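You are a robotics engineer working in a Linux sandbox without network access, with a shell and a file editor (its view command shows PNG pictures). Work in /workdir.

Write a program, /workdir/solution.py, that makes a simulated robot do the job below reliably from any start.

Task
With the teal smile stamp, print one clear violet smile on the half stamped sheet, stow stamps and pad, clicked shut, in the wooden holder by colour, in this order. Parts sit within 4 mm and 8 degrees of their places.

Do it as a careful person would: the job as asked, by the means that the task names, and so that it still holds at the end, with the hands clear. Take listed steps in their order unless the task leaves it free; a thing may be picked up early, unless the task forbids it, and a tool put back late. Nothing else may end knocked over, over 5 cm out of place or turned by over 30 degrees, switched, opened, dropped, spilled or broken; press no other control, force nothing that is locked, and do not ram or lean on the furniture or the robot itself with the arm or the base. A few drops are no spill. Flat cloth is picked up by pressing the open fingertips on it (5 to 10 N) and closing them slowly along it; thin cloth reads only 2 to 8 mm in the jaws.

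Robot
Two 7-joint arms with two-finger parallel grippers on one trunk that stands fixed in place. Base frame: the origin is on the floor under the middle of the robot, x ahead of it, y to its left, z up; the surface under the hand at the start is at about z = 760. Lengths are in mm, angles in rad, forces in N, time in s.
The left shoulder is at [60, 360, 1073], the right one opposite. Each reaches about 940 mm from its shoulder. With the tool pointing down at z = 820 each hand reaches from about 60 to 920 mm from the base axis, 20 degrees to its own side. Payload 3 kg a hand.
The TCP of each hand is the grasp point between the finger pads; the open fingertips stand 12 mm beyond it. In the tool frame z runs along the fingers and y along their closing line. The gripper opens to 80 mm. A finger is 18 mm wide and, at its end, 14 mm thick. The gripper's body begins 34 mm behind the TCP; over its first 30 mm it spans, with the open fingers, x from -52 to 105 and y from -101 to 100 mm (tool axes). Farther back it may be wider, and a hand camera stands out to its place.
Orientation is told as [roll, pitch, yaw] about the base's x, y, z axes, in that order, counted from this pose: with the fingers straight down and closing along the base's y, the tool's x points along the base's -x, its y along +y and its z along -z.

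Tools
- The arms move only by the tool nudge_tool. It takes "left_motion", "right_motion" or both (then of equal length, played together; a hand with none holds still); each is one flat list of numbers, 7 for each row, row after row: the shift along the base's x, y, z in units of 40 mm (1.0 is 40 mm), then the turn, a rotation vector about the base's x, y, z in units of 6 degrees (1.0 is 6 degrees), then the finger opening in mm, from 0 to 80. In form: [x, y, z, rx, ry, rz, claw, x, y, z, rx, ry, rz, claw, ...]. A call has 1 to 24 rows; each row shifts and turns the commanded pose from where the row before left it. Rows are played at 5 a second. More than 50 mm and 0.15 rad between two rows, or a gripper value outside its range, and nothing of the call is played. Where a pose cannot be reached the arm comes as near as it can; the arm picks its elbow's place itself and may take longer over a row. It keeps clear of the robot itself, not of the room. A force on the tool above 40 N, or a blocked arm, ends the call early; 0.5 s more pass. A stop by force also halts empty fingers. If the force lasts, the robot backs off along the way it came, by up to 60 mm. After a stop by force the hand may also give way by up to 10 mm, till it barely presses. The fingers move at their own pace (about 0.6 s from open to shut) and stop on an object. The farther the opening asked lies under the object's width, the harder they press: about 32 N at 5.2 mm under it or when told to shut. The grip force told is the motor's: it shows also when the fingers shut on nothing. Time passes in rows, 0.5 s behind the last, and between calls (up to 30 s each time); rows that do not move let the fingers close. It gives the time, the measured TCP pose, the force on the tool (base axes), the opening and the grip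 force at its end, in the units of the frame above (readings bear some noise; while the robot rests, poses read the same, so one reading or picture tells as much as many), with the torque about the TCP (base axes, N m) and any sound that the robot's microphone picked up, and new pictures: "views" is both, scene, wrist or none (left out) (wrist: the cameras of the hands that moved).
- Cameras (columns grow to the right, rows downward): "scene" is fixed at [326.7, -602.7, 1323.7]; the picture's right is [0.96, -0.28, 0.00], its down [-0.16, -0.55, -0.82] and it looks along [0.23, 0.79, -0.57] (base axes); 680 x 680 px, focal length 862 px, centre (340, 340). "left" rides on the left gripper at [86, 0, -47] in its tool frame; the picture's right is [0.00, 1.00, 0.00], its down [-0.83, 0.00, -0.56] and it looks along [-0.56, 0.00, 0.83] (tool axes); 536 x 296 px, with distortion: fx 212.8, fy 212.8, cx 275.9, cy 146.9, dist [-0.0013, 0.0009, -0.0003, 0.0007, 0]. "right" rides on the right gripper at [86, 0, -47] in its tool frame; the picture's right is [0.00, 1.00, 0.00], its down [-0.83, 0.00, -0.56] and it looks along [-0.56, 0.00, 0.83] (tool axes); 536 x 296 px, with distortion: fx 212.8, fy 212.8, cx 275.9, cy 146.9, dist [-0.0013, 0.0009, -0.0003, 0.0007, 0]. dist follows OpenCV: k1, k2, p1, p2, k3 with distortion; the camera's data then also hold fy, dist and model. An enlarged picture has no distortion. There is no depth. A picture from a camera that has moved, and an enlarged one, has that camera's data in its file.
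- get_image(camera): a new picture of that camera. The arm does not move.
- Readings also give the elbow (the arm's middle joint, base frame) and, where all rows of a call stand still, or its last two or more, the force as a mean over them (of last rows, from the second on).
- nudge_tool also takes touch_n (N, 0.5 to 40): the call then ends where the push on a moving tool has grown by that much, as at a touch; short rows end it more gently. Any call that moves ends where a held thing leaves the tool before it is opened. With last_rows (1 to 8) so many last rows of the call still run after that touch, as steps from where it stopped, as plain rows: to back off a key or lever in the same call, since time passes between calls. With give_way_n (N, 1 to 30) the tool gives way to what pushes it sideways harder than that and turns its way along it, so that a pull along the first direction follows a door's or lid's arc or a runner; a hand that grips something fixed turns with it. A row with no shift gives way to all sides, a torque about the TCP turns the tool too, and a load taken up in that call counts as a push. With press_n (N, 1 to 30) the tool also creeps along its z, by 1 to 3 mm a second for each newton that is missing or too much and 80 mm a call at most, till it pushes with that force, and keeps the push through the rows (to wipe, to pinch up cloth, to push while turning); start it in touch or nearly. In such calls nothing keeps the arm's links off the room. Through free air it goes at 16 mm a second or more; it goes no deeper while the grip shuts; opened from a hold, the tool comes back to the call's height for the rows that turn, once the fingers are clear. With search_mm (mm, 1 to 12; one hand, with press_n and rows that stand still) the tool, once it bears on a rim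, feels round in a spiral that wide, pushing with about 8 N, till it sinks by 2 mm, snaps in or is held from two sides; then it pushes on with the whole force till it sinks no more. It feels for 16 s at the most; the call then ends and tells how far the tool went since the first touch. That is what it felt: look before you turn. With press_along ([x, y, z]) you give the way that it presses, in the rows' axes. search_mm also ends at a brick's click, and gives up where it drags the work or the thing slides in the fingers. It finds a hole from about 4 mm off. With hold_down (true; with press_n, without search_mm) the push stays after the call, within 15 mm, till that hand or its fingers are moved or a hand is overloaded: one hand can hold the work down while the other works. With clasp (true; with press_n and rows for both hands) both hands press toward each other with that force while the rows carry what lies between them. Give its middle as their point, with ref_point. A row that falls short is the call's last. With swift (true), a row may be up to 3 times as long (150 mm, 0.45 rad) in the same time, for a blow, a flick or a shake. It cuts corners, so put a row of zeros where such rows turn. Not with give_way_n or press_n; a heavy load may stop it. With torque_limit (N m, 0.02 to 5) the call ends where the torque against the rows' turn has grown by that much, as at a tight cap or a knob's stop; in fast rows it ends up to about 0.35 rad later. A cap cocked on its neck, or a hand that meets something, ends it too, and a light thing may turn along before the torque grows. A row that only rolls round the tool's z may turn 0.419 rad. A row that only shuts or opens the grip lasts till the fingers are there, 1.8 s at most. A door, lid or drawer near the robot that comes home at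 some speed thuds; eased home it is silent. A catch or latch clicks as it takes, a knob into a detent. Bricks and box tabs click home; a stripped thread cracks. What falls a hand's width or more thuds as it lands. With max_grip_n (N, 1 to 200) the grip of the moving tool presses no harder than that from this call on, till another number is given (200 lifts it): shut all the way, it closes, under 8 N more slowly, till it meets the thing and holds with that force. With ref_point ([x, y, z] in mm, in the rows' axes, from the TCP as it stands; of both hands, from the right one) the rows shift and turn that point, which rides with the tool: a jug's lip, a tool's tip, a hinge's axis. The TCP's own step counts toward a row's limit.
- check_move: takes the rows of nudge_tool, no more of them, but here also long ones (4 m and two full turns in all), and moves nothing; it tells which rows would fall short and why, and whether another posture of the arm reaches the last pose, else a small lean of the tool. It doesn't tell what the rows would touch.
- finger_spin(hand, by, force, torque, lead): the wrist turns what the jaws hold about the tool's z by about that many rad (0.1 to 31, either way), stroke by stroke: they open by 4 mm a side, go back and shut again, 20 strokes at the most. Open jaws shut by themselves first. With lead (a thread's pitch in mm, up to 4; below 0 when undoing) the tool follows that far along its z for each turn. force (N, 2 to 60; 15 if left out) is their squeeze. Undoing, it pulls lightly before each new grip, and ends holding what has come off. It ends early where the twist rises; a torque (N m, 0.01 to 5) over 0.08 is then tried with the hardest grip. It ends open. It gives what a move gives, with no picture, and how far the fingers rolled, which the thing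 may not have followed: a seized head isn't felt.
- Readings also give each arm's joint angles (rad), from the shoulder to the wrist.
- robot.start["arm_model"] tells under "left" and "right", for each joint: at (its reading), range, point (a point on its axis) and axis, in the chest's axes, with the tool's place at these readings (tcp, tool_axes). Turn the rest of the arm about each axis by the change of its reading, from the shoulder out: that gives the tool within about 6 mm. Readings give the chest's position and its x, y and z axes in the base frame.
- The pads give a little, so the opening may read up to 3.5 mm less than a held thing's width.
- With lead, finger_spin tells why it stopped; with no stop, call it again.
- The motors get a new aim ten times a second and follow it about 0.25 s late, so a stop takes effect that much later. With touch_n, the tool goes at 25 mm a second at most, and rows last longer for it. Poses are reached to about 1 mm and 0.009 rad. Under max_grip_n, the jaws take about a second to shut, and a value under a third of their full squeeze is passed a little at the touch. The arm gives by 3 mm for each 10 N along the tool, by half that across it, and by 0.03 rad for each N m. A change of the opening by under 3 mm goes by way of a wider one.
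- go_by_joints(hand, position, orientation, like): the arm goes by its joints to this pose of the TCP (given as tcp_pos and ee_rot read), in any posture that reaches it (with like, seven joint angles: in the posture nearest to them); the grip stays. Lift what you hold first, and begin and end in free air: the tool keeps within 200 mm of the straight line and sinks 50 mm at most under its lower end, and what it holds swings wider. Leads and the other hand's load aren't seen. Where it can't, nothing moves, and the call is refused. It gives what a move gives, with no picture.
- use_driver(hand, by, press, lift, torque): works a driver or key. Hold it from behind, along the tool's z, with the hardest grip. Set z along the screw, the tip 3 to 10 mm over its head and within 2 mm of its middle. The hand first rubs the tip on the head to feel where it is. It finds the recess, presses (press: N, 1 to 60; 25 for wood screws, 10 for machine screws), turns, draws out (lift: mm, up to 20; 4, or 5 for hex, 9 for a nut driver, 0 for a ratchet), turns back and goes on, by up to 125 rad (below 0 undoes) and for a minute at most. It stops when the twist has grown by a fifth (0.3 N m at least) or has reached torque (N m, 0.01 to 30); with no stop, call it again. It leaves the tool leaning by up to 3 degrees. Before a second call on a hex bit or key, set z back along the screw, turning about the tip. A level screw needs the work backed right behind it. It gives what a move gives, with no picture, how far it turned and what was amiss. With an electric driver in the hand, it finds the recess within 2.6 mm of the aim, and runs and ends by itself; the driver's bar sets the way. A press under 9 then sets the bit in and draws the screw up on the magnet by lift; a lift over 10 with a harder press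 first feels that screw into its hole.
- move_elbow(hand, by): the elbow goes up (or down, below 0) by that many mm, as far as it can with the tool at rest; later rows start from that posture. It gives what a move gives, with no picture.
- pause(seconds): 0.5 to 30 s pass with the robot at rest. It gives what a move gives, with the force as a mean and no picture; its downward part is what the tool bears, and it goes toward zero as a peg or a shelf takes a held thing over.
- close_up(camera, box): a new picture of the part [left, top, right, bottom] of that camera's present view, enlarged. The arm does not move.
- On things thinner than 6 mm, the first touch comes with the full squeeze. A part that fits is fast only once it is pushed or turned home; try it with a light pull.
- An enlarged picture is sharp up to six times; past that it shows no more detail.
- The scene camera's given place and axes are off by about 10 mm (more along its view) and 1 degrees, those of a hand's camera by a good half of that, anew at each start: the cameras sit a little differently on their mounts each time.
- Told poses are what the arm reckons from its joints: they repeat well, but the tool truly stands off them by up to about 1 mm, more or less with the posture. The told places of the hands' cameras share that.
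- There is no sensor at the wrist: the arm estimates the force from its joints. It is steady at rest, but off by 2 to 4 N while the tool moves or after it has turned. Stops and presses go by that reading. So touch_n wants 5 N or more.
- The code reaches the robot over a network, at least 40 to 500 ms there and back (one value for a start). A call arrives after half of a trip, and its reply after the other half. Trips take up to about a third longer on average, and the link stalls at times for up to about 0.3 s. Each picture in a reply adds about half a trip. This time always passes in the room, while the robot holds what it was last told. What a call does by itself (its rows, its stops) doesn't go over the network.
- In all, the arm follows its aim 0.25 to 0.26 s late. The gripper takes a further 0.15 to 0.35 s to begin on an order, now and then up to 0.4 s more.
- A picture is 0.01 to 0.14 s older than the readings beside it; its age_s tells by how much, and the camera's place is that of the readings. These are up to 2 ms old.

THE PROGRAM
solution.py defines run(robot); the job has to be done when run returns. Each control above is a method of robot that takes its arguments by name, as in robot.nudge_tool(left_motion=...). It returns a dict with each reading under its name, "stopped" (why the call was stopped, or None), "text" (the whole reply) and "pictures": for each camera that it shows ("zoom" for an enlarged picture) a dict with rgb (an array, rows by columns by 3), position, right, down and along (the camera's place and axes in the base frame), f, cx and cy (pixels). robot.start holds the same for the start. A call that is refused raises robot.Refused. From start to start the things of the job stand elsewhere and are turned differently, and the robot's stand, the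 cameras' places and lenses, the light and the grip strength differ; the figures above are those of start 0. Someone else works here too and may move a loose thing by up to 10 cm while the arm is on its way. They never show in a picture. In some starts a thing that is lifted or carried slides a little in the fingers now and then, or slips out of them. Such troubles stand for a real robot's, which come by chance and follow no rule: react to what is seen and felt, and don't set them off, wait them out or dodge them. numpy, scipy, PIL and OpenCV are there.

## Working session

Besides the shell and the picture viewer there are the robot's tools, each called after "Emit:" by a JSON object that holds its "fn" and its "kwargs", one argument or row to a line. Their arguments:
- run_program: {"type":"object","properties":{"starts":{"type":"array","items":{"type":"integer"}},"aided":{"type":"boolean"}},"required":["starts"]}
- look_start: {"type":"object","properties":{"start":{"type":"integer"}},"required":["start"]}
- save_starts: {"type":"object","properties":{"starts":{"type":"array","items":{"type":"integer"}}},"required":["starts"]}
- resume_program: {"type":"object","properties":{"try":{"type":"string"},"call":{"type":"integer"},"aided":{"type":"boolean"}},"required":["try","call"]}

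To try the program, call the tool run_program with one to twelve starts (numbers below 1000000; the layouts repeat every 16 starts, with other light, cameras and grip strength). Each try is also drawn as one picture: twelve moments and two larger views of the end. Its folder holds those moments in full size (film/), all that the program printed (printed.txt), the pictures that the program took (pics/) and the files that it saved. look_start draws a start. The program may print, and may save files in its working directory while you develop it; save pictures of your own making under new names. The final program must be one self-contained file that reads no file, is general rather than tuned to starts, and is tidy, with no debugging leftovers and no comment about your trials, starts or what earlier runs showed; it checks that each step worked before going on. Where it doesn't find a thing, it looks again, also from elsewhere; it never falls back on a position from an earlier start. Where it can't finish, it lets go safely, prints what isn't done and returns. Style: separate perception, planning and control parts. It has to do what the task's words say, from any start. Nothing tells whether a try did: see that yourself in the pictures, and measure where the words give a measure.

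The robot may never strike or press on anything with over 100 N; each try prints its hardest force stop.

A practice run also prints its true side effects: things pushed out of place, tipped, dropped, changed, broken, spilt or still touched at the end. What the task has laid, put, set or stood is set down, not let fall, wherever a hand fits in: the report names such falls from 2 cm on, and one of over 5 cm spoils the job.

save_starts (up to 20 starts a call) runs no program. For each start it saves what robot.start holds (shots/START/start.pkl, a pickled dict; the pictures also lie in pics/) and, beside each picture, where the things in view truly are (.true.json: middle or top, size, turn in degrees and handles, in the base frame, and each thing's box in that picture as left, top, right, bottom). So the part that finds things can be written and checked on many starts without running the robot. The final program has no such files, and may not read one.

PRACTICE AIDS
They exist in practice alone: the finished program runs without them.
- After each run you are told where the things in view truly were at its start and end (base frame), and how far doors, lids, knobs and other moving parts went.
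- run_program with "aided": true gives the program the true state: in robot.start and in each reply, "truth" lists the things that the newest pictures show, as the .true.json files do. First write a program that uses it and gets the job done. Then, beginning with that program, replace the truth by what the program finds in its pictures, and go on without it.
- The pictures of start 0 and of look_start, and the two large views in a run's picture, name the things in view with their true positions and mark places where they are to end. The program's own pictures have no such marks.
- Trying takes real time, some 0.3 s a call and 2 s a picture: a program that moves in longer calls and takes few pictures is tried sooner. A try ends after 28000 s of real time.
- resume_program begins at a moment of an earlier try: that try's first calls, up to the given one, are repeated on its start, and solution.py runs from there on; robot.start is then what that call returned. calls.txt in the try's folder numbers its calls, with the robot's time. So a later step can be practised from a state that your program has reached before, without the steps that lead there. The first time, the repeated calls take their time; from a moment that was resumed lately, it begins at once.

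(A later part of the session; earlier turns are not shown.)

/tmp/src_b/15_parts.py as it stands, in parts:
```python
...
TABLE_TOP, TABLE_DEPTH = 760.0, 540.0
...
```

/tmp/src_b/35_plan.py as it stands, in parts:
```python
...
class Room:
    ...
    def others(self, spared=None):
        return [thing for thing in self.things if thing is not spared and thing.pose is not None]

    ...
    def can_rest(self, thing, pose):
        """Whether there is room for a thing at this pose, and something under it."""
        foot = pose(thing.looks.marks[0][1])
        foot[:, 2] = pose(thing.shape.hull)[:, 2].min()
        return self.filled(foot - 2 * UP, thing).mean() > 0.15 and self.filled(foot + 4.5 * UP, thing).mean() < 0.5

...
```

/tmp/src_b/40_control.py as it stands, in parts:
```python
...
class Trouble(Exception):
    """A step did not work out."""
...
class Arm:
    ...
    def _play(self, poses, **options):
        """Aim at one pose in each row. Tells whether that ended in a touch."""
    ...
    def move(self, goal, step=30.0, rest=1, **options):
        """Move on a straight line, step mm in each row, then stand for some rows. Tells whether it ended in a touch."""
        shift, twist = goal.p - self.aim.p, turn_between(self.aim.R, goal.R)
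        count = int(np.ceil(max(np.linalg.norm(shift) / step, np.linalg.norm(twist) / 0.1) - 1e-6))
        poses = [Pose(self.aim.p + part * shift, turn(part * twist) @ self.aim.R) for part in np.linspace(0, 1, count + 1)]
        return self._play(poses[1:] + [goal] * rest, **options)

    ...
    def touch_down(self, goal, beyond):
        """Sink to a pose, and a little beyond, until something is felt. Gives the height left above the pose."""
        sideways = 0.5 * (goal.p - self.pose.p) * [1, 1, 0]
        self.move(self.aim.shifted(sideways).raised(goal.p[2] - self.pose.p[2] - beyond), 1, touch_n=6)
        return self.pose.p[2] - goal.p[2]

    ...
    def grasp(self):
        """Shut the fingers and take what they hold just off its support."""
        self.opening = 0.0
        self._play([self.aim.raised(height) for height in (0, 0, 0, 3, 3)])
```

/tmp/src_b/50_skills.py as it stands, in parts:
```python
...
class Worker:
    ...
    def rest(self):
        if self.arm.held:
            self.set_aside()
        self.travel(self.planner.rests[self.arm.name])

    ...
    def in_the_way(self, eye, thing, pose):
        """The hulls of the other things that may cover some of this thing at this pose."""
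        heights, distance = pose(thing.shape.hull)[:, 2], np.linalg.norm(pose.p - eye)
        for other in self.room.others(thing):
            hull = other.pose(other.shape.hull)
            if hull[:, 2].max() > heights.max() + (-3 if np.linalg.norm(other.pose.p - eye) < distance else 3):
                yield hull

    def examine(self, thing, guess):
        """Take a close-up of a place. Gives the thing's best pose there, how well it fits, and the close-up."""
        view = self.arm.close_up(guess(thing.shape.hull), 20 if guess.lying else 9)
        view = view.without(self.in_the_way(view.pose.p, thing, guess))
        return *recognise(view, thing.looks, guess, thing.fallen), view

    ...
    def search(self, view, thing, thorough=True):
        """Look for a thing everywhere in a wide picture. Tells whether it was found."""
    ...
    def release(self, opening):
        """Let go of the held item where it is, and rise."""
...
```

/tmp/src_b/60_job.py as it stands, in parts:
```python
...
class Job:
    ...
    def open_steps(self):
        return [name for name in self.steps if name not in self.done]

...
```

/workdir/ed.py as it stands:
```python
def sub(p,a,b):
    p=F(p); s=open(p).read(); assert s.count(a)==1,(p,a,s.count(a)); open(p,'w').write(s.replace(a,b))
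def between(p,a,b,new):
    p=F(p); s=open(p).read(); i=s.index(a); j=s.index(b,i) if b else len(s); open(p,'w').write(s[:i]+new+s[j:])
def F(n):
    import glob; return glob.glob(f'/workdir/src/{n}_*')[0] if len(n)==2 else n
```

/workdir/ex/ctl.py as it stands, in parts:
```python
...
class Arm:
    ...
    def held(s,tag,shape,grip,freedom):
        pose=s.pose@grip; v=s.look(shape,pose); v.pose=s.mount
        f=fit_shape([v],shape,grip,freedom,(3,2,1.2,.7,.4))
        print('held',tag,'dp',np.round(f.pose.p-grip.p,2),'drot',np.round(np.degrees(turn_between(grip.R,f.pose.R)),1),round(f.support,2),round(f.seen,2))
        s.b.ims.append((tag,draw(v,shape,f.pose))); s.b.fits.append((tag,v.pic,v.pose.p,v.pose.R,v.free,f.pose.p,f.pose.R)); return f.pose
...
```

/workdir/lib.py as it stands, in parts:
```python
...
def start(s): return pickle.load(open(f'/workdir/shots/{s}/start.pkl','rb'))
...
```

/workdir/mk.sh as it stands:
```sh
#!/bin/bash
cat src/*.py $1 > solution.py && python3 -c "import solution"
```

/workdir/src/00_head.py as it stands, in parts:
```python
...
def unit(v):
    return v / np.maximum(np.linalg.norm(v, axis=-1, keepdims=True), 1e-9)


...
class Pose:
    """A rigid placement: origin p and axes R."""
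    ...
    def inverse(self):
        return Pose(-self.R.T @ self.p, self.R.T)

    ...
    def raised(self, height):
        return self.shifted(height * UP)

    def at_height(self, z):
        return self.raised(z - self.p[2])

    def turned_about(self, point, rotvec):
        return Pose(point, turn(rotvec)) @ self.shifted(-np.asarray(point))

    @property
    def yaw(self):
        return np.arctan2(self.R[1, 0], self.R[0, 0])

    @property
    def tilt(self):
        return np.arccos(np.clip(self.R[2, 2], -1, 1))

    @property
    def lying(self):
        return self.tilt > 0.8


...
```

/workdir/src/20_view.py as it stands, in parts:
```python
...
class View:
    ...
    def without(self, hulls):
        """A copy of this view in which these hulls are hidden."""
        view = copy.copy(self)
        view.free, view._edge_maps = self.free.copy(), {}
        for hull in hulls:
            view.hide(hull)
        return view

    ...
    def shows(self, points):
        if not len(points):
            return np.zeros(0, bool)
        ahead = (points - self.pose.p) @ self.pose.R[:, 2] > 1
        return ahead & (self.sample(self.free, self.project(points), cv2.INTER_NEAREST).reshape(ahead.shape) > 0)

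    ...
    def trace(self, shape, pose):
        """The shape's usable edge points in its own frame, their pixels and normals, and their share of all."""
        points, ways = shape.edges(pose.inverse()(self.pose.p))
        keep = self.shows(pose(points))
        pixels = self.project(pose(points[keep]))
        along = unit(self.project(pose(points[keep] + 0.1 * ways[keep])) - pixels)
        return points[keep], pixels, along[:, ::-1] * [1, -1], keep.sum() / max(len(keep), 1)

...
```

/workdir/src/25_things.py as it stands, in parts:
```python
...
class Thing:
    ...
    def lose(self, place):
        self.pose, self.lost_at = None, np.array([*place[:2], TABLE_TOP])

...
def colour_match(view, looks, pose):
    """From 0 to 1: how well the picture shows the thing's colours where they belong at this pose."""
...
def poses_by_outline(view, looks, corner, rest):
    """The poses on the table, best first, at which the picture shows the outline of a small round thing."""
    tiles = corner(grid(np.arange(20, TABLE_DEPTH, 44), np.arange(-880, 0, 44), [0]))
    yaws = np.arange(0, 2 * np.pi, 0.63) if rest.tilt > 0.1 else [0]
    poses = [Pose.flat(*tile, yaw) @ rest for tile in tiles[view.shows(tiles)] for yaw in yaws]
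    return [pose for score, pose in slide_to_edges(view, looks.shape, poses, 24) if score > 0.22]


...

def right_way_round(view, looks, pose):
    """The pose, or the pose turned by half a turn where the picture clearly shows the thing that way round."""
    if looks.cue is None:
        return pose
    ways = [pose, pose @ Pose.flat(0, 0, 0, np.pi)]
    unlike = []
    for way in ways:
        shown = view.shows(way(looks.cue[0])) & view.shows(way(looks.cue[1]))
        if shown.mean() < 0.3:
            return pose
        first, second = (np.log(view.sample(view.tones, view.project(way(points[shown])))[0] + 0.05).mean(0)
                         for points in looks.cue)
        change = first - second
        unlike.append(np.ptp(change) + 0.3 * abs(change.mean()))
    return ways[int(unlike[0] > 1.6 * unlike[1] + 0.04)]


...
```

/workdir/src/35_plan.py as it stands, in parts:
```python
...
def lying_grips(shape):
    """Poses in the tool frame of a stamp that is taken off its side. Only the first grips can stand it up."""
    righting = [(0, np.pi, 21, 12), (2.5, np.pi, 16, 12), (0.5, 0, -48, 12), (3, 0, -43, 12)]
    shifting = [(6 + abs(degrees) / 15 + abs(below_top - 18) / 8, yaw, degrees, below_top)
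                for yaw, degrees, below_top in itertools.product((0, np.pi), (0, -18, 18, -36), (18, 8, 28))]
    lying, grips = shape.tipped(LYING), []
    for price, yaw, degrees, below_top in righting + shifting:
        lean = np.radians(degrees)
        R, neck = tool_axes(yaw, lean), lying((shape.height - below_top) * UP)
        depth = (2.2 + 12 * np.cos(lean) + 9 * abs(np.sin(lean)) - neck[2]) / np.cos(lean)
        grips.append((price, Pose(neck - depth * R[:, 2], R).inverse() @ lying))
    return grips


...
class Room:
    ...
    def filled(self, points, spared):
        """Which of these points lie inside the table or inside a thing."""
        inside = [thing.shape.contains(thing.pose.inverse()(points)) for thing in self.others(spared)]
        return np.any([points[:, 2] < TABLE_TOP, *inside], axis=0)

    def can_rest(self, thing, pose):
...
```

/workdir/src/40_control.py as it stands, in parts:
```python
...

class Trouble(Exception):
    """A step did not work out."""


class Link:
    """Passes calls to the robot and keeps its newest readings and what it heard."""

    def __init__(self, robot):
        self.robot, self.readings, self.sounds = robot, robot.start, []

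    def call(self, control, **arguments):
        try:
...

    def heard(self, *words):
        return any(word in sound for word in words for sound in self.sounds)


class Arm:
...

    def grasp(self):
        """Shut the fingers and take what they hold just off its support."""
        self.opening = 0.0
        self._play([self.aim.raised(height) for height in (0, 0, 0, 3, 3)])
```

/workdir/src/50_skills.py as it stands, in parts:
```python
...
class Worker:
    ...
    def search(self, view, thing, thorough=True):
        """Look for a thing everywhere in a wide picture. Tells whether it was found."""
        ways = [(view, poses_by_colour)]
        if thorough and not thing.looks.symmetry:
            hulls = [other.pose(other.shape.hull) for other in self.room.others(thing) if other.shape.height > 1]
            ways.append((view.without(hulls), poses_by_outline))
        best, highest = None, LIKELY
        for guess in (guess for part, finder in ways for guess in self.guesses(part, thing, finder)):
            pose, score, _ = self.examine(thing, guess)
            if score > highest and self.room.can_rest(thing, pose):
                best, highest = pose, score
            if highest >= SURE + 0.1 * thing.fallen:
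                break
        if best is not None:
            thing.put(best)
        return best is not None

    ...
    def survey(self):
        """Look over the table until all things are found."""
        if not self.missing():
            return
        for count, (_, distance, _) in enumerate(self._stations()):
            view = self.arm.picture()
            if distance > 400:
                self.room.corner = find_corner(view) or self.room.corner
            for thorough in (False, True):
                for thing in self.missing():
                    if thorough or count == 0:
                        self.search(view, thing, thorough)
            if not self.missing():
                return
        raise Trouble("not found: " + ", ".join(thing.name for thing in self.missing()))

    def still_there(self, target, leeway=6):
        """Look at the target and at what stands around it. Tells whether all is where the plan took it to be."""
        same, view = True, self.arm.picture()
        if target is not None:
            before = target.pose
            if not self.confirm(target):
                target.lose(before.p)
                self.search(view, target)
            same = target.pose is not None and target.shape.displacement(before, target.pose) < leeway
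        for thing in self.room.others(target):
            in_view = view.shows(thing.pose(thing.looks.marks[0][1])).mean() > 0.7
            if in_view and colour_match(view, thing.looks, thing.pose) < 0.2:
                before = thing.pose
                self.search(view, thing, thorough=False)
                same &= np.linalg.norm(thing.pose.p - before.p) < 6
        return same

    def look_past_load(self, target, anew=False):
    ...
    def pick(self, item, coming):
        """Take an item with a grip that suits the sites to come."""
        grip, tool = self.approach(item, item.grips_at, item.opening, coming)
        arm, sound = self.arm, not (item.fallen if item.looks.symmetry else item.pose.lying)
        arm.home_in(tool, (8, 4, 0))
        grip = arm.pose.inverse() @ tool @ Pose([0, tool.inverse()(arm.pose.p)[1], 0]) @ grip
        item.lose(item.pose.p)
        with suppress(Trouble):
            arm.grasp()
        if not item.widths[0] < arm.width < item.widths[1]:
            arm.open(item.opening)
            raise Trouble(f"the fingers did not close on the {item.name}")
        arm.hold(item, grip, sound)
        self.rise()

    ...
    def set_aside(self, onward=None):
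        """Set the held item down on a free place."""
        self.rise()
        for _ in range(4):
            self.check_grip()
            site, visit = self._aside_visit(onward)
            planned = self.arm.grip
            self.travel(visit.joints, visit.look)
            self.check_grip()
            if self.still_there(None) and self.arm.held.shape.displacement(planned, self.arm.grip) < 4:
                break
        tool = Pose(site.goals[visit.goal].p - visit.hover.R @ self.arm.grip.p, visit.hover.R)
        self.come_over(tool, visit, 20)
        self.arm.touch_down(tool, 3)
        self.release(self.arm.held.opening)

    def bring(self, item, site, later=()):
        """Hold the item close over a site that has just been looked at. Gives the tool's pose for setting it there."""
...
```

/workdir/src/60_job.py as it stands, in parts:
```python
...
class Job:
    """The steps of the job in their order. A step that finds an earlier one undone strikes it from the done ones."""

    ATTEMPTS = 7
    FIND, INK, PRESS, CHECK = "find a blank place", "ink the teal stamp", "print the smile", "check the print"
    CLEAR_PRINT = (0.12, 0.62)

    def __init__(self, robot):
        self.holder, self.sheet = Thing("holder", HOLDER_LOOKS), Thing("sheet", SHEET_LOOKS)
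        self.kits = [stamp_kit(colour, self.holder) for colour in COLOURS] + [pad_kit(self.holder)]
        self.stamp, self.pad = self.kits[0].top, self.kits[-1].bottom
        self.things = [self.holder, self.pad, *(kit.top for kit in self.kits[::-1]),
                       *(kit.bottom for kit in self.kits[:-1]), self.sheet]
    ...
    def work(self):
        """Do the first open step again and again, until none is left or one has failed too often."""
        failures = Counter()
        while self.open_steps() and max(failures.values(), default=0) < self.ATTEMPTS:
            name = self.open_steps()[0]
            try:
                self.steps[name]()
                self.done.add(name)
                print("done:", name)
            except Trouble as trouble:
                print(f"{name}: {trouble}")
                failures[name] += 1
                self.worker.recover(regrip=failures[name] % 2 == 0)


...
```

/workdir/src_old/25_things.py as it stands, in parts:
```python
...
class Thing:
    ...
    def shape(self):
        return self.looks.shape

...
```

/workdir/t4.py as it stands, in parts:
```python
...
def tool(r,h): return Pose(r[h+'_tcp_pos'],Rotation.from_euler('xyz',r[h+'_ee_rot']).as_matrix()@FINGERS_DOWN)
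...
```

```bash
cd /workdir; cat src/20_view.py; ls runs | tail -8
```

```text
# ======================================================================================
# Perception: pictures and the fitting of shapes to them
# ======================================================================================

Fit = namedtuple("Fit", "pose support seen")

# For each paint: its range of redness, of blueness, and its least brightness against the picture's median.
PAINTS = {"teal": ((-9, -0.24), (-0.6, 0.6), 0.1), "pink": ((0.12, 1.3), (-0.33, 0.4), 0.15),
          "cream": ((-0.13, 0.11), (-0.33, 0.2), 0.35), "violet": ((0.12, 9), (0.42, 9), 0.08),
          "white": ((-0.13, 0.15), (-0.04, 0.42), 0.7), "paper": ((-0.13, 0.5), (-0.04, 1.2), 0.45),
          "wood": ((-0.2, 0.15), (-9, -0.2), 0.5)}


def camera_pose(picture):
    """The pose that a picture tells for its camera."""
    axes = np.array([picture["right"], picture["down"], picture["along"]]).T
    return Pose(picture["position"], Rotation.from_matrix(axes).as_matrix())


class View:
    """A picture without distortion, with the pose of its camera (x right, y down, z along)."""

    def __init__(self, picture, pose):
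        self.pose, self.f = pose, picture["f"]
        self.centre = np.array([picture["cx"], picture["cy"]]) - 0.5
        self.rgb = np.ascontiguousarray(picture["rgb"], np.uint8)
        if picture.get("dist") is not None:
            ideal = np.array([[self.f, 0, self.centre[0]], [0, self.f, self.centre[1]], [0, 0, 1]])
            real = ideal.copy()
            real[1, 1] = picture["fy"]
            self.rgb = cv2.undistort(self.rgb, real, np.array(picture["dist"], float), None, ideal)
        self.size = np.array(self.rgb.shape[1::-1])
        level = max(float(np.median(self.rgb)), 10.0)
        self.tones = cv2.GaussianBlur(self.rgb.astype(np.float32) / level, (0, 0), 0.8)
        self.free = np.ones(self.rgb.shape[:2], np.uint8)
        self.free[:3] = self.free[-3:] = self.free[:, :3] = self.free[:, -3:] = 0
        self._edge_maps, self._paints = {}, {}

    def project(self, points):
        local = (np.asarray(points) - self.pose.p) @ self.pose.R
        return local[..., :2] / np.maximum(local[..., 2:], 1.0) * self.f + self.centre

    def onto(self, pixels, z):
        """Where the rays through these pixels meet the level z."""
        flat = (np.asarray(pixels, float) - self.centre) / self.f
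        rays = np.concatenate([flat, np.ones_like(flat[..., :1])], -1) @ self.pose.R.T
        return self.pose.p + rays * (z - self.pose.p[2]) / np.minimum(rays[..., 2:], -1e-3)

    def scale(self, point):
        """Pixels for each mm at this point."""
        return self.f / max((point - self.pose.p) @ self.pose.R[:, 2], 20.0)

    def outline(self, points):
        return cv2.convexHull(np.clip(self.project(points), -5000, 5000).round().astype(np.int32))

    def hide(self, points):
        """Mark the part of the picture that the hull of these points covers as unusable."""
        outline = self.outline(points)
        cv2.fillConvexPoly(self.free, outline, 0)
        cv2.polylines(self.free, [outline], True, 0, 5)

    def without(self, hulls):
        """A copy of this view in which these hulls are hidden."""
        view = copy.copy(self)
        view.free, view._edge_maps = self.free.copy(), {}
        for hull in hulls:
            view.hide(hull)
        return view

    @staticmethod
    def sample(image, pixels, how=cv2.INTER_LINEAR):
        pixels = np.clip(pixels, -9, 9999).astype(np.float32)
        return cv2.remap(image, pixels if pixels.ndim == 3 else pixels[None], None, how)

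    def shows(self, points):
        if not len(points):
            return np.zeros(0, bool)
        ahead = (points - self.pose.p) @ self.pose.R[:, 2] > 1
        return ahead & (self.sample(self.free, self.project(points), cv2.INTER_NEAREST).reshape(ahead.shape) > 0)

    @cached_property
    def hues(self):
        """Redness and blueness of each pixel."""
        red, green, blue = np.log(np.moveaxis(self.tones, 2, 0) + 0.04)
        return np.array([red - green + 0.06 + 0.55 * (blue - green), blue - green])

    @cached_property
    def standing_out(self):
        """For each pixel, from 0 to 1: how much its hue differs from that of its surroundings."""
        coarse = np.clip(128 + 100 * self.hues, 0, 255).astype(np.uint8)
        change = [cv2.absdiff(hue, cv2.medianBlur(hue, 61)) for hue in coarse]
        return np.clip((np.hypot(*np.float32(change)) - 4) / 10, 0, 1)

    def paint(self, name):
        """For each pixel, from 0 to 1: how well it matches this paint."""
        if name not in self._paints:
            (redness, blueness), (reds, blues, dimmest) = self.hues, PAINTS[name]
            inside = np.min([redness - reds[0], reds[1] - redness, blueness - blues[0], blues[1] - blueness,
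                             self.tones.mean(2) - dimmest], axis=0)
            self._paints[name] = np.clip(0.5 + inside / 0.08, 0, 1).astype(np.float32)
        return self._paints[name]

    def trace(self, shape, pose):
        """The shape's usable edge points in its own frame, their pixels and normals, and their share of all."""
        points, ways = shape.edges(pose.inverse()(self.pose.p))
        keep = self.shows(pose(points))
        pixels = self.project(pose(points[keep]))
        along = unit(self.project(pose(points[keep] + 0.1 * ways[keep])) - pixels)
        return points[keep], pixels, along[:, ::-1] * [1, -1], keep.sum() / max(len(keep), 1)

    def edge_maps(self, shrink):
        """Edge strength from 0 to 1 for eight directions of the normal, in the shrunk picture."""
        if shrink not in self._edge_maps:
            small = cv2.resize(self.tones, None, fx=1 / shrink, fy=1 / shrink, interpolation=cv2.INTER_AREA)
            light = cv2.GaussianBlur(small.mean(2), (0, 0), 2)[..., None] + 0.25
            gx, gy = (cv2.Sobel(small, cv2.CV_32F, *order) / (8 * light) for order in ((1, 0), (0, 1)))
            slopes = [np.linalg.norm(gx * np.cos(a) + gy * np.sin(a), axis=2) for a in np.arange(8) * np.pi / 8]
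            slopes = np.maximum(np.array(slopes) - np.roll(slopes, 4, 0), 0) * cv2.resize(self.free, small.shape[1::-1])
            self._edge_maps[shrink] = (slopes ** 2 / (slopes ** 2 + 0.03 ** 2)).astype(np.float32)
        return self._edge_maps[shrink]

    def nearest_edges(self, pixels, normals, reach):
        """For each point: how far along its normal the likeliest edge lies, and that edge's strength."""
        step = 0.5
        offsets = np.arange(-int(reach / step) - 3, int(reach / step) + 4) * step
        lines = pixels[:, None] + offsets[:, None] * normals[:, None]
        aside = (normals[:, ::-1] * [1, -1])[:, None]
        left, middle, right = (self.sample(self.tones, lines + k * aside) for k in (-1.5, 0, 1.5))
        tones = (left + middle + right) / 3
        slope = np.linalg.norm(tones[:, 4:] - tones[:, :-4], axis=2) / 2
        across = np.linalg.norm(right - left, axis=2)[:, 3:-3] / 3
        before, peak, after = slope[:, :-2], slope[:, 1:-1], slope[:, 2:]
        contrast = np.maximum(peak - across, 0) / (tones[:, 3:-3].mean(2) + 0.25)
        strength = contrast ** 2 / (contrast ** 2 + 0.025 ** 2) * ((peak >= before) & (peak > after))
        offsets = offsets[3:-3]
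        appeal = strength * np.sqrt(peak) * np.exp(-0.5 * (offsets / reach) ** 2)
        best = (np.arange(len(pixels)), appeal.argmax(1))
        bend = np.minimum(before[best] - 2 * peak[best] + after[best], -1e-6)
        return offsets[best[1]] + step * np.clip(0.5 * (before[best] - after[best]) / bend, -1, 1), strength[best]


def best_shift(view, shape, pose, reach):
    """The shift in pixels, within reach mm, that lays the shape's edges best on the picture's; and its score."""
    _, pixels, normals, _ = view.trace(shape, pose)
    if len(pixels) < 12:
        return np.zeros(2), 0.0
    scale = view.scale(pose.p)
    shrink = int(np.clip(round(scale / 2.5), 1, 4))
    span = int(reach * scale / shrink) + 1
    maps = np.pad(view.edge_maps(shrink), ((0, 0), (span, span + 2), (span, span + 2)))
    ways = np.round(np.arctan2(normals[:, 1], normals[:, 0]) * 8 / np.pi).astype(int) % 8
    total = np.zeros((2 * span + 1, 2 * span + 1), np.float32)
    for way, (u, v) in zip(ways, np.round((pixels + 0.5) / shrink - 0.5).astype(int)):
        total += maps[way, v:v + 2 * span + 1, u:u + 2 * span + 1]
    row, column = np.unravel_index(total.argmax(), total.shape)
    return (np.array([column, row]) - span) * float(shrink), total.max() / len(pixels)


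def slide_to_edges(view, shape, poses, reach):
    """Slide each pose, at its own level, to where it fits best. Gives scores and poses, the best first."""
    slid = []
    for pose in poses:
        (shift, score), middle = best_shift(view, shape, pose, reach), pose(shape.middle)
        slid.append((score, pose.shifted(view.onto(view.project(middle) + shift, middle[2]) - middle)))
    return sorted(slid, key=lambda entry: -entry[0])


def backing(view, shape, pose):
    """The share of the shape's edges that the picture shows near their place; larger things get more leeway."""
    _, pixels, normals, seen = view.trace(shape, pose)
    if len(pixels) < 6 or seen < 0.25:
        return 0.0
    window = max((0.3 + 0.014 * shape.foot_radius) * view.scale(pose.p), 1.5)
    offset, strength = view.nearest_edges(pixels, normals, window)
    return ((strength > 0.3) & (np.abs(offset) < window)).mean()


def fit_shape(views, shape, pose, freedom, reaches=(1.5, 1.0, 0.6, 0.4)):
    """Refine a pose on the pictures' edges. freedom: how far it may be off, along and about x, y, z."""
    prior, freedom = pose, np.array(freedom, float)
    support = seen = 0.0
    for reach in reaches:
        marks = []
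        for view in views:
            points, pixels, normals, share = view.trace(shape, pose)
            if len(points) >= 6:
                window = max(reach * view.scale(pose.p), 1.5)
                offset, strength = view.nearest_edges(pixels, normals, window)
                marks.append((view, points, pixels + offset[:, None] * normals, normals, strength, window, share))
        if not marks:
            return Fit(pose, 0.0, 0.0)
        for _ in range(4):
            rows = [np.diag(1 / freedom)]
            misses = [np.r_[prior.p - pose.p, turn_between(pose.R, prior.R)] / freedom]
            hits = []
            for view, points, targets, normals, strength, window, _ in marks:
                placed = pose(points)
                pixels = view.project(placed)
                miss = ((targets - pixels) * normals).sum(1)
                push = np.stack([((view.project(placed + 0.01 * e) - pixels) * normals).sum(1) for e in np.eye(3)], 1)
                weight = np.sqrt(strength / (1 + (miss / max(0.3 * window, 0.5)) ** 2))
                rows.append(100 * np.hstack([push, np.cross(placed - pose.p, push)]) * weight[:, None])
                misses.append(miss * weight)
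                hits.append((strength > 0.3) & (np.abs(miss) < max(0.3 * view.scale(pose.p), 0.8)))
            change = np.linalg.lstsq(np.vstack(rows), np.concatenate(misses), rcond=None)[0]
            pose = Pose(pose.p + change[:3], turn(change[3:]) @ pose.R)
        support, seen = np.concatenate(hits).mean(), max(mark[-1] for mark in marks)
    return Fit(pose, support, seen)


def find_mount(pictures, told, opening):
    """Where a hand's camera truly sits in the tool frame, from close-ups of the two open fingers."""
    fingers = finger_lines(opening)
    views = [View(picture, told) for picture in pictures]
    fits = []
    for depth in (-9, -3, 3, 9):
        guess = Pose(depth * told.R[:, 2])
        tips, rays = [], []
        for view, side in zip(views, (-1, 1)):
            tips.append(np.array([4, side * (opening / 2 + 7), -2]))
            pixel = view.project(guess(tips[-1])) + best_shift(view, fingers, guess, 16)[0]
            rays.append(np.append((pixel - view.centre) / view.f, 1))
        gap = rays[1] - rays[0]
        middle = told(np.mean(rays, 0) * np.linalg.norm(tips[1] - tips[0]) / np.linalg.norm(gap))
        R = turn(np.arctan2(gap[1], gap[0]) * told.R[:, 2])
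        guess = Pose(middle - R @ np.mean(tips, 0), R)
        fits.append(fit_shape(views, fingers, guess, [9, 9, 9, 0.03, 0.03, 0.03], (1.0, 0.7, 0.4, 0.25, 0.2)))
    best = max(fits, key=lambda fit: fit.support)
    return best.pose.inverse() @ told, best.support

043_start5
044_start1
044_start3
044_start5
045_start0
045_start10
045_start6
045_start9
```

```bash
cd /workdir; grep -l "40 N\|above 40" runs/04[1-5]_*/out.txt; grep -h -B8 -A3 "STOP.*force" runs/04[1-5]_*/out.txt | cut -c1-260 | head -60
```

```text
runs/042_start13/out.txt
runs/043_start11/out.txt
runs/044_start3/out.txt
runs/045_start0/out.txt
runs/045_start10/out.txt
runs/045_start6/out.txt
134    grip lid ('right',0,[0,0,18],1)
137    #31 see lid [745.4,-165,760] [0,0,-19.7] d 0.1 sc 0.97 col 1.00 ([745,-166,766],70,0)
166    touch [0.3,0.3,0.1] w 58.6 ([746,-165,766],70,0)
170    released
170 ok 6.4 58.6 12/0 12/0 12/0 12/0 12/0 12/0 12/0 12/0 12/0 12/0
170    grip lid ('right',0,[0,0,14],1)
173    #34 see lid [746.1,-164.4,760] [0,0,-19.9] d 0.5 sc 0.97 col 1.00 ([746,-165,766],70,0)
201    touch [0.3,-0.2,-0.9] w 58.7 ([746,-166,766],70,0)
202 !! STOP nudge_tool stopped in row 1 (right hand): the force on the tool passed its limit at 40 N (the readings are from after the stop); the commanded pose is now the measured one
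204 FAIL 1.5 the right arm was stopped: stopped in row 1 (right hand): the force on the tool passed its limit at 40 N (the readings are from after the stop); the commanded pose is now the measured one 6/0 7/0 7/0 7/0 7/0 7/0 7/0 7/0 7/0 7/0
207    grip lid ('right',0,[0,0,18],1)
214    #37 see lid [745.7,-164.7,760] [0,0,-19.7] d 0.4 sc 0.97 col 1.00 ([746,-166,766],70,0)
```

```bash
cd /workdir; cp -r src /tmp/src_c; cat > /tmp/e1.py <<'EOF'
from ed import *
# effort limit
sub('40','''class Trouble(Exception):
    """A step did not work out."""
''','''class Trouble(Exception):
    """A step did not work out. That uses up so many of its attempts."""

    attempts = 1


class NotFound(Trouble):
    """A search from all places was in vain."""

    attempts = 4
''')
sub('50','raise Trouble("not found: " +','raise NotFound("not found: " +')
sub('60','''                failures[name] += 1
''','''                failures[name] += trouble.attempts
''')
sub('60','''    ATTEMPTS = 7
''','''    ATTEMPTS, SECONDS = 7, 2400
''')
sub('60','''        """Do the first open step again and again, until none is left or one has failed too often."""
        failures = Counter()
        while self.open_steps() and max(failures.values(), default=0) < self.ATTEMPTS:
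''','''        """Do the first open step again and again, until none is left, one has failed too often or time is up."""
        failures, link = Counter(), self.worker.link
        while self.open_steps() and max(failures.values(), default=0) < self.ATTEMPTS and link.seconds < self.SECONDS:
''')
sub('40','''    def heard(self, *words):''','''    @property
    def seconds(self):
        return self.readings["t"] - self.robot.start["t"]

    def heard(self, *words):''')
# outline search only at table level
sub('25','''    """The poses on the table, best first, at which the picture shows the outline of a small round thing."""
''','''    """The poses on the bare table, best first, at which the picture shows the outline of a small round thing."""
    if rest(looks.shape.hull)[:, 2].min() > 1:
        return []
''')
# false positives
sub('25','''def right_way_round(''','''def in_plain_sight(view, shape, pose):
    """Whether the picture shows most of a thing at this pose, and not at a grazing angle."""
    return view.trace(shape, pose)[3] > 0.55 and unit(view.pose.p - pose.p)[2] > 0.42


def right_way_round(''')
sub('50','''            pose, score, _ = self.examine(thing, guess)
            if score > highest and self.room.can_rest(thing, pose):
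                best, highest = pose, score
''','''            pose, score, close_up = self.examine(thing, guess)
            if score > highest and np.linalg.norm(pose(thing.shape.middle) - guess(thing.shape.middle)) > 10:
                pose, score, close_up = self.examine(thing, pose)
            credible = self.room.can_rest(thing, pose) and (not thing.fallen or in_plain_sight(close_up, thing.shape, pose))
            if score > highest and credible:
                best, highest = pose, score
''')
sub('35','''        return np.any([points[:, 2] < TABLE_TOP, *inside], axis=0)
''','''        return np.any([(self.corner.inverse()(points) * [-1, 1, 1] < 0).all(1), *inside], axis=0)
''')
sub('50','''        for thing in self.room.others(target):
            in_view = view.shows(thing.pose(thing.looks.marks[0][1])).mean() > 0.7
            if in_view and colour_match(view, thing.looks, thing.pose) < 0.2:
                before = thing.pose
                self.search(view, thing, thorough=False)
                same &= np.linalg.norm(thing.pose.p - before.p) < 6
        return same
''','''        for thing in self.room.others(target):
            if self.seen_gone(view, thing):
                before = thing.pose
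                self.search(view, thing, thorough=False)
                same &= np.linalg.norm(thing.pose.p - before.p) < 6
        return same
''')
sub('50','''    def still_there(self, target, leeway=6):''','''    def seen_gone(self, view, thing):
        """Whether a wide picture shows the place of a loose thing without the thing's colours."""
        if any(thing in other.riders for other in self.room.things) or colour_match(view, thing.looks, thing.pose) > 0.2:
            return False
        view = view.without(self.in_the_way(view.pose.p, thing, thing.pose))
        return view.shows(thing.pose(thing.looks.marks[0][1])).mean() > 0.7

    def still_there(self, target, leeway=6):''')
# gentle closing
sub('40','''    def grasp(self):
        """Shut the fingers and take what they hold just off its support."""
        self.opening = 0.0
        self._play([self.aim.raised(height) for height in (0, 0, 0, 3, 3)])
''','''    def grasp(self, slowly):
        """Shut the fingers and take what they hold just off its support."""
        self.opening = 0.0
        if slowly:
            self.move(self.aim, rest=5, max_grip_n=6)
        self._play([self.aim.raised(height) for height in (0, 0, 0, 3, 3)], max_grip_n=200)
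''')
sub('50','''        grip = arm.pose.inverse() @ tool @ Pose([0, tool.inverse()(arm.pose.p)[1], 0]) @ grip
        item.lose(item.pose.p)
        with suppress(Trouble):
            arm.grasp()
''','''        grip = arm.pose.inverse() @ tool @ Pose([0, tool.inverse()(arm.pose.p)[1], 0]) @ grip
        with suppress(Trouble):
            arm.grasp(slowly=not sound)
        item.lose(item.pose.p)
''')
sub('50','''        self.arm.touch_down(tool, 3)
        self.release(self.arm.held.opening)
''','''        self.arm.touch_down(tool, 3)
        self.arm.move(self.arm.aim.at_height(self.arm.pose.p[2]), rest=0)
        self.release(self.arm.held.opening)
''')
sub('35','''    righting = [(0, np.pi, 21, 12), (2.5, np.pi, 16, 12), (0.5, 0, -48, 12), (3, 0, -43, 12)]
''','''    righting = [(0, np.pi, 21, 12), (2.5, np.pi, 16, 12)]
''')
EOF
PYTHONPATH=. python3 /tmp/e1.py && ./mk.sh ex/dbg.py && (time python3 t22.py 0 > /tmp/t22a.txt & python3 t22.py 1 > /tmp/t22b.txt; wait); cat /tmp/t22a.txt /tmp/t22b.txt | cut -c1-400
```

```text
0 531,151,-5 ok r0>0 tip101 c3,3 | 568,55,-80 ok r21>-64 tip16 c3,6 | 598,99,100 ok l0>0 tip101 c2,2 | 533,183,-15 ok r0>0 tip101 c2,4 | 592,182,115 ok r16>-64 tip21 c6,9 | 518,149,-81 ok r21>-64 tip16 c3,6 | 510,158,-103 ok r21>-64 tip16 c3,6 | 603,84,97 ok l16>-64 tip21 c3,9
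2 620,111,-86 ok r21>-64 tip16 c5,8 | 569,106,81 ok l21>-64 tip16 c8,7 | 846,191,-45 ok l18>18 tip101 c6,7 | 821,185,-69 ok l0>0 tip101 c6,5 | 844,172,-132 ok l21>-64 tip16 c3,7 | 862,175,-13 ok l-36>-36 tip101 c4,7 | 800,191,-41 ok l0>0 tip101 c4,5 | 579,124,47 ok r0>0 tip101 c4,2
4 600,-327,-27 ok r21>-64 tip16 c3,7 | 593,-322,161 ok r21>-64 tip16 c7,7 | 582,-147,-130 ok r21>-64 tip16 c3,7 | 575,-223,50 ok r-36>-36 tip101 c6,2 | 729,-164,110 ok r21>-64 tip16 c3,7 | 716,-189,-134 ok r21>-64 tip16 c5,7 | 707,-39,-92 ok r16>-64 tip21 c4,10 | 599,-158,-117 ok r21>-64 tip16 c3,7
6 658,92,120 ok l21>-64 tip16 c3,7 | 639,28,63 ok l21>-59 tip21 c7,9 | 569,-234,112 ok r21>-64 tip16 c3,6 | 571,-8,175 ok r-36>-36 tip101 c4,3 | 697,-53,-82 ok r21>-64 tip16 c7,7 | 567,-130,-54 ok r21>-64 tip16 c3,7 | 696,22,-104 ok r21>-64 tip16 c3,7 | 638,-44,27 ok r21>-64 tip16 c5,7
8 561,132,128 ok r21>-64 tip16 c5,7 | 617,84,-67 ok r21>-64 tip16 c3,7 | 550,166,-122 ok r-18>-18 tip101 c4,2 | 581,228,77 ok l0>0 tip101 c7,2 | 530,227,-29 ok r0>0 tip101 c2,2 | 636,97,-121 ok r16>-64 tip21 c3,10 | 604,84,105 ok l0>0 tip101 c4,2 | 591,221,90 NOGRIP
10 670,6,-149 ok r21>-64 tip16 c7,7 | 715,-3,-99 ok r0>0 tip101 c4,3 | 637,-16,116 ok r21>-64 tip16 c3,7 | 556,-165,-154 ok r21>-64 tip16 c3,6 | 618,-98,-96 ok r21>-64 tip16 c3,6 | 545,-204,-47 ok r21>-64 tip16 c3,6 | 739,2,-101 ok r21>-64 tip16 c7,7 | 638,74,-101 ok r16>-64 tip21 c4,10
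12 717,254,-102 ok l16>-64 tip21 c4,10 | 781,201,76 ok l21>-64 tip16 c5,7 | 590,252,116 ok l-36>-36 tip101 c3,2 | 860,228,98 ok l21>-64 tip16 c5,7 | 733,247,-47 ok l21>-64 tip16 c4,7 | 590,217,133 ok l21>-64 tip16 c3,6 | 836,218,-140 ok l16>-64 tip21 c3,10 | 662,261,149 ok r-36>-36 tip101 c9,2
14 629,117,109 ok l21>-64 tip16 c3,7 | 698,3,-124 ok r0>0 tip101 c2,3 | 573,-266,155 ok r21>-64 tip16 c3,6 | 541,78,-111 ok r21>-64 tip16 c3,6 | 525,63,168 ok r21>-64 tip16 c3,7 | 516,-31,-141 ok r21>-64 tip16 c3,6 | 695,-85,170 ok r0>0 tip101 c3,3 | 568,-166,1 ok r21>-64 tip16 c3,6
Counter({'ok': 63, 'NOGRIP': 1})
1 650,-54,-5 ok r0>0 tip101 c2,2 | 669,-125,-80 ok r16>-64 tip21 c3,9 | 711,-98,100 ok r18>18 tip101 c2,2 | 654,-26,-15 ok r0>0 tip101 c3,2 | 640,-60,-81 ok r21>-64 tip16 c3,6 | 629,-46,-103 ok r21>-64 tip16 c3,6 | 703,-94,97 ok r0>0 tip101 c3,2 | 714,-134,-45 ok r16>-64 tip21 c3,9
3 655,-87,-86 ok r21>-64 tip16 c3,6 | 609,-72,81 ok r0>0 tip101 c2,3 | 873,-69,-45 ok r-36>-36 tip101 c8,2 | 790,-98,170 ok r0>0 tip101 c2,2 | 762,-111,-135 ok r21>-64 tip16 c3,7 | 852,-60,-69 NOGRIP | 658,-74,-105 ok r21>-64 tip16 c3,6 | 675,-84,-170 ok r21>-64 tip16 c3,6
5 713,43,22 ok r18>18 tip101 c3,4 | 632,72,167 ok r21>-64 tip16 c3,7 | 789,44,-168 ok r21>-64 tip16 c3,7 | 716,68,-124 ok r21>-64 tip16 c3,7 | 827,47,165 ok l21>-64 tip16 c3,7 | 807,31,158 ok l21>-64 tip16 c3,7 | 656,65,-86 ok r16>-64 tip21 c3,10 | 732,65,-41 ok l0>0 tip101 c2,2
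7 705,-150,138 ok r21>-64 tip16 c4,7 | 733,-66,-147 ok r0>0 tip101 c5,4 | 619,-188,-58 ok r21>-64 tip16 c3,7 | 658,26,44 ok r0>0 tip101 c2,2 | 693,-114,42 ok r0>0 tip101 c3,3 | 595,-305,61 ok r21>-64 tip16 c5,7 | 636,-240,-120 ok r21>-64 tip16 c3,7 | 608,-110,27 ok r21>-64 tip16 c7,7
9 624,75,54 ok l21>-64 tip16 c7,6 | 658,-67,174 ok r21>-64 tip16 c3,7 | 728,-30,-163 ok r0>0 tip101 c6,2 | 671,-59,-84 ok r21>-64 tip16 c3,7 | 645,-10,100 ok r16>-64 tip21 c5,10 | 618,4,-5 ok r-18>-18 tip101 c3,3 | 667,-51,-122 ok r16>-64 tip21 c3,10 | 667,78,63 NOGRIP
11 681,79,-90 ok r0>0 tip101 c6,2 | 769,-18,-34 ok r-18>-18 tip101 c2,4 | 654,-1,-77 ok r21>-64 tip16 c3,7 | 846,-37,-102 ok r21>-64 tip16 c7,7 | 682,92,171 ok r21>-64 tip16 c3,7 | 887,-91,177 ok r21>-64 tip16 c4,7 | 604,4,-22 ok r21>-64 tip16 c3,7 | 677,-13,-39 ok r21>-64 tip16 c3,7
13 841,23,-143 ok r21>-64 tip16 c7,7 | 713,9,78 ok r18>18 tip101 c2,3 | 828,4,-50 ok l-36>-36 tip101 c8,2 | 827,-10,167 ok l-18>-18 tip101 c5,2 | 834,0,-82 ok r-36>-36 tip101 c8,3 | 710,19,-85 ok r16>-64 tip21 c3,10 | 819,7,-68 ok r-36>-36 tip101 c9,4 | 611,5,-67 ok r21>-64 tip16 c3,7
15 692,150,-62 ok r21>-64 tip16 c6,7 | 629,61,-130 ok r16>-64 tip21 c3,9 | 644,96,-31 ok l21>-64 tip16 c3,7 | 532,79,118 ok r21>-64 tip16 c4,7 | 541,116,79 ok l21>-64 tip16 c3,6 | 646,141,147 NOGRIP | 571,57,-155 ok r21>-64 tip16 c3,7 | 619,121,103 ok l21>-64 tip16 c4,6
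Counter({'ok': 61, 'NOGRIP': 3})
real	4m53.927s
user	3m37.627s
sys	0m3.257s
```

```bash
cd /workdir; cat > /tmp/e2.py <<'EOF'
from ed import *
sub('40','''        if slowly:
            self.move(self.aim, rest=5, max_grip_n=6)
''','''        if slowly:
            with suppress(Trouble):
                self.move(self.aim, rest=5, max_grip_n=6)
''')
EOF
PYTHONPATH=. python3 /tmp/e2.py; echo "Job.SECONDS=1500" >> ex/dbg.py; ./mk.sh ex/dbg.py
```

```text
(no output)
```

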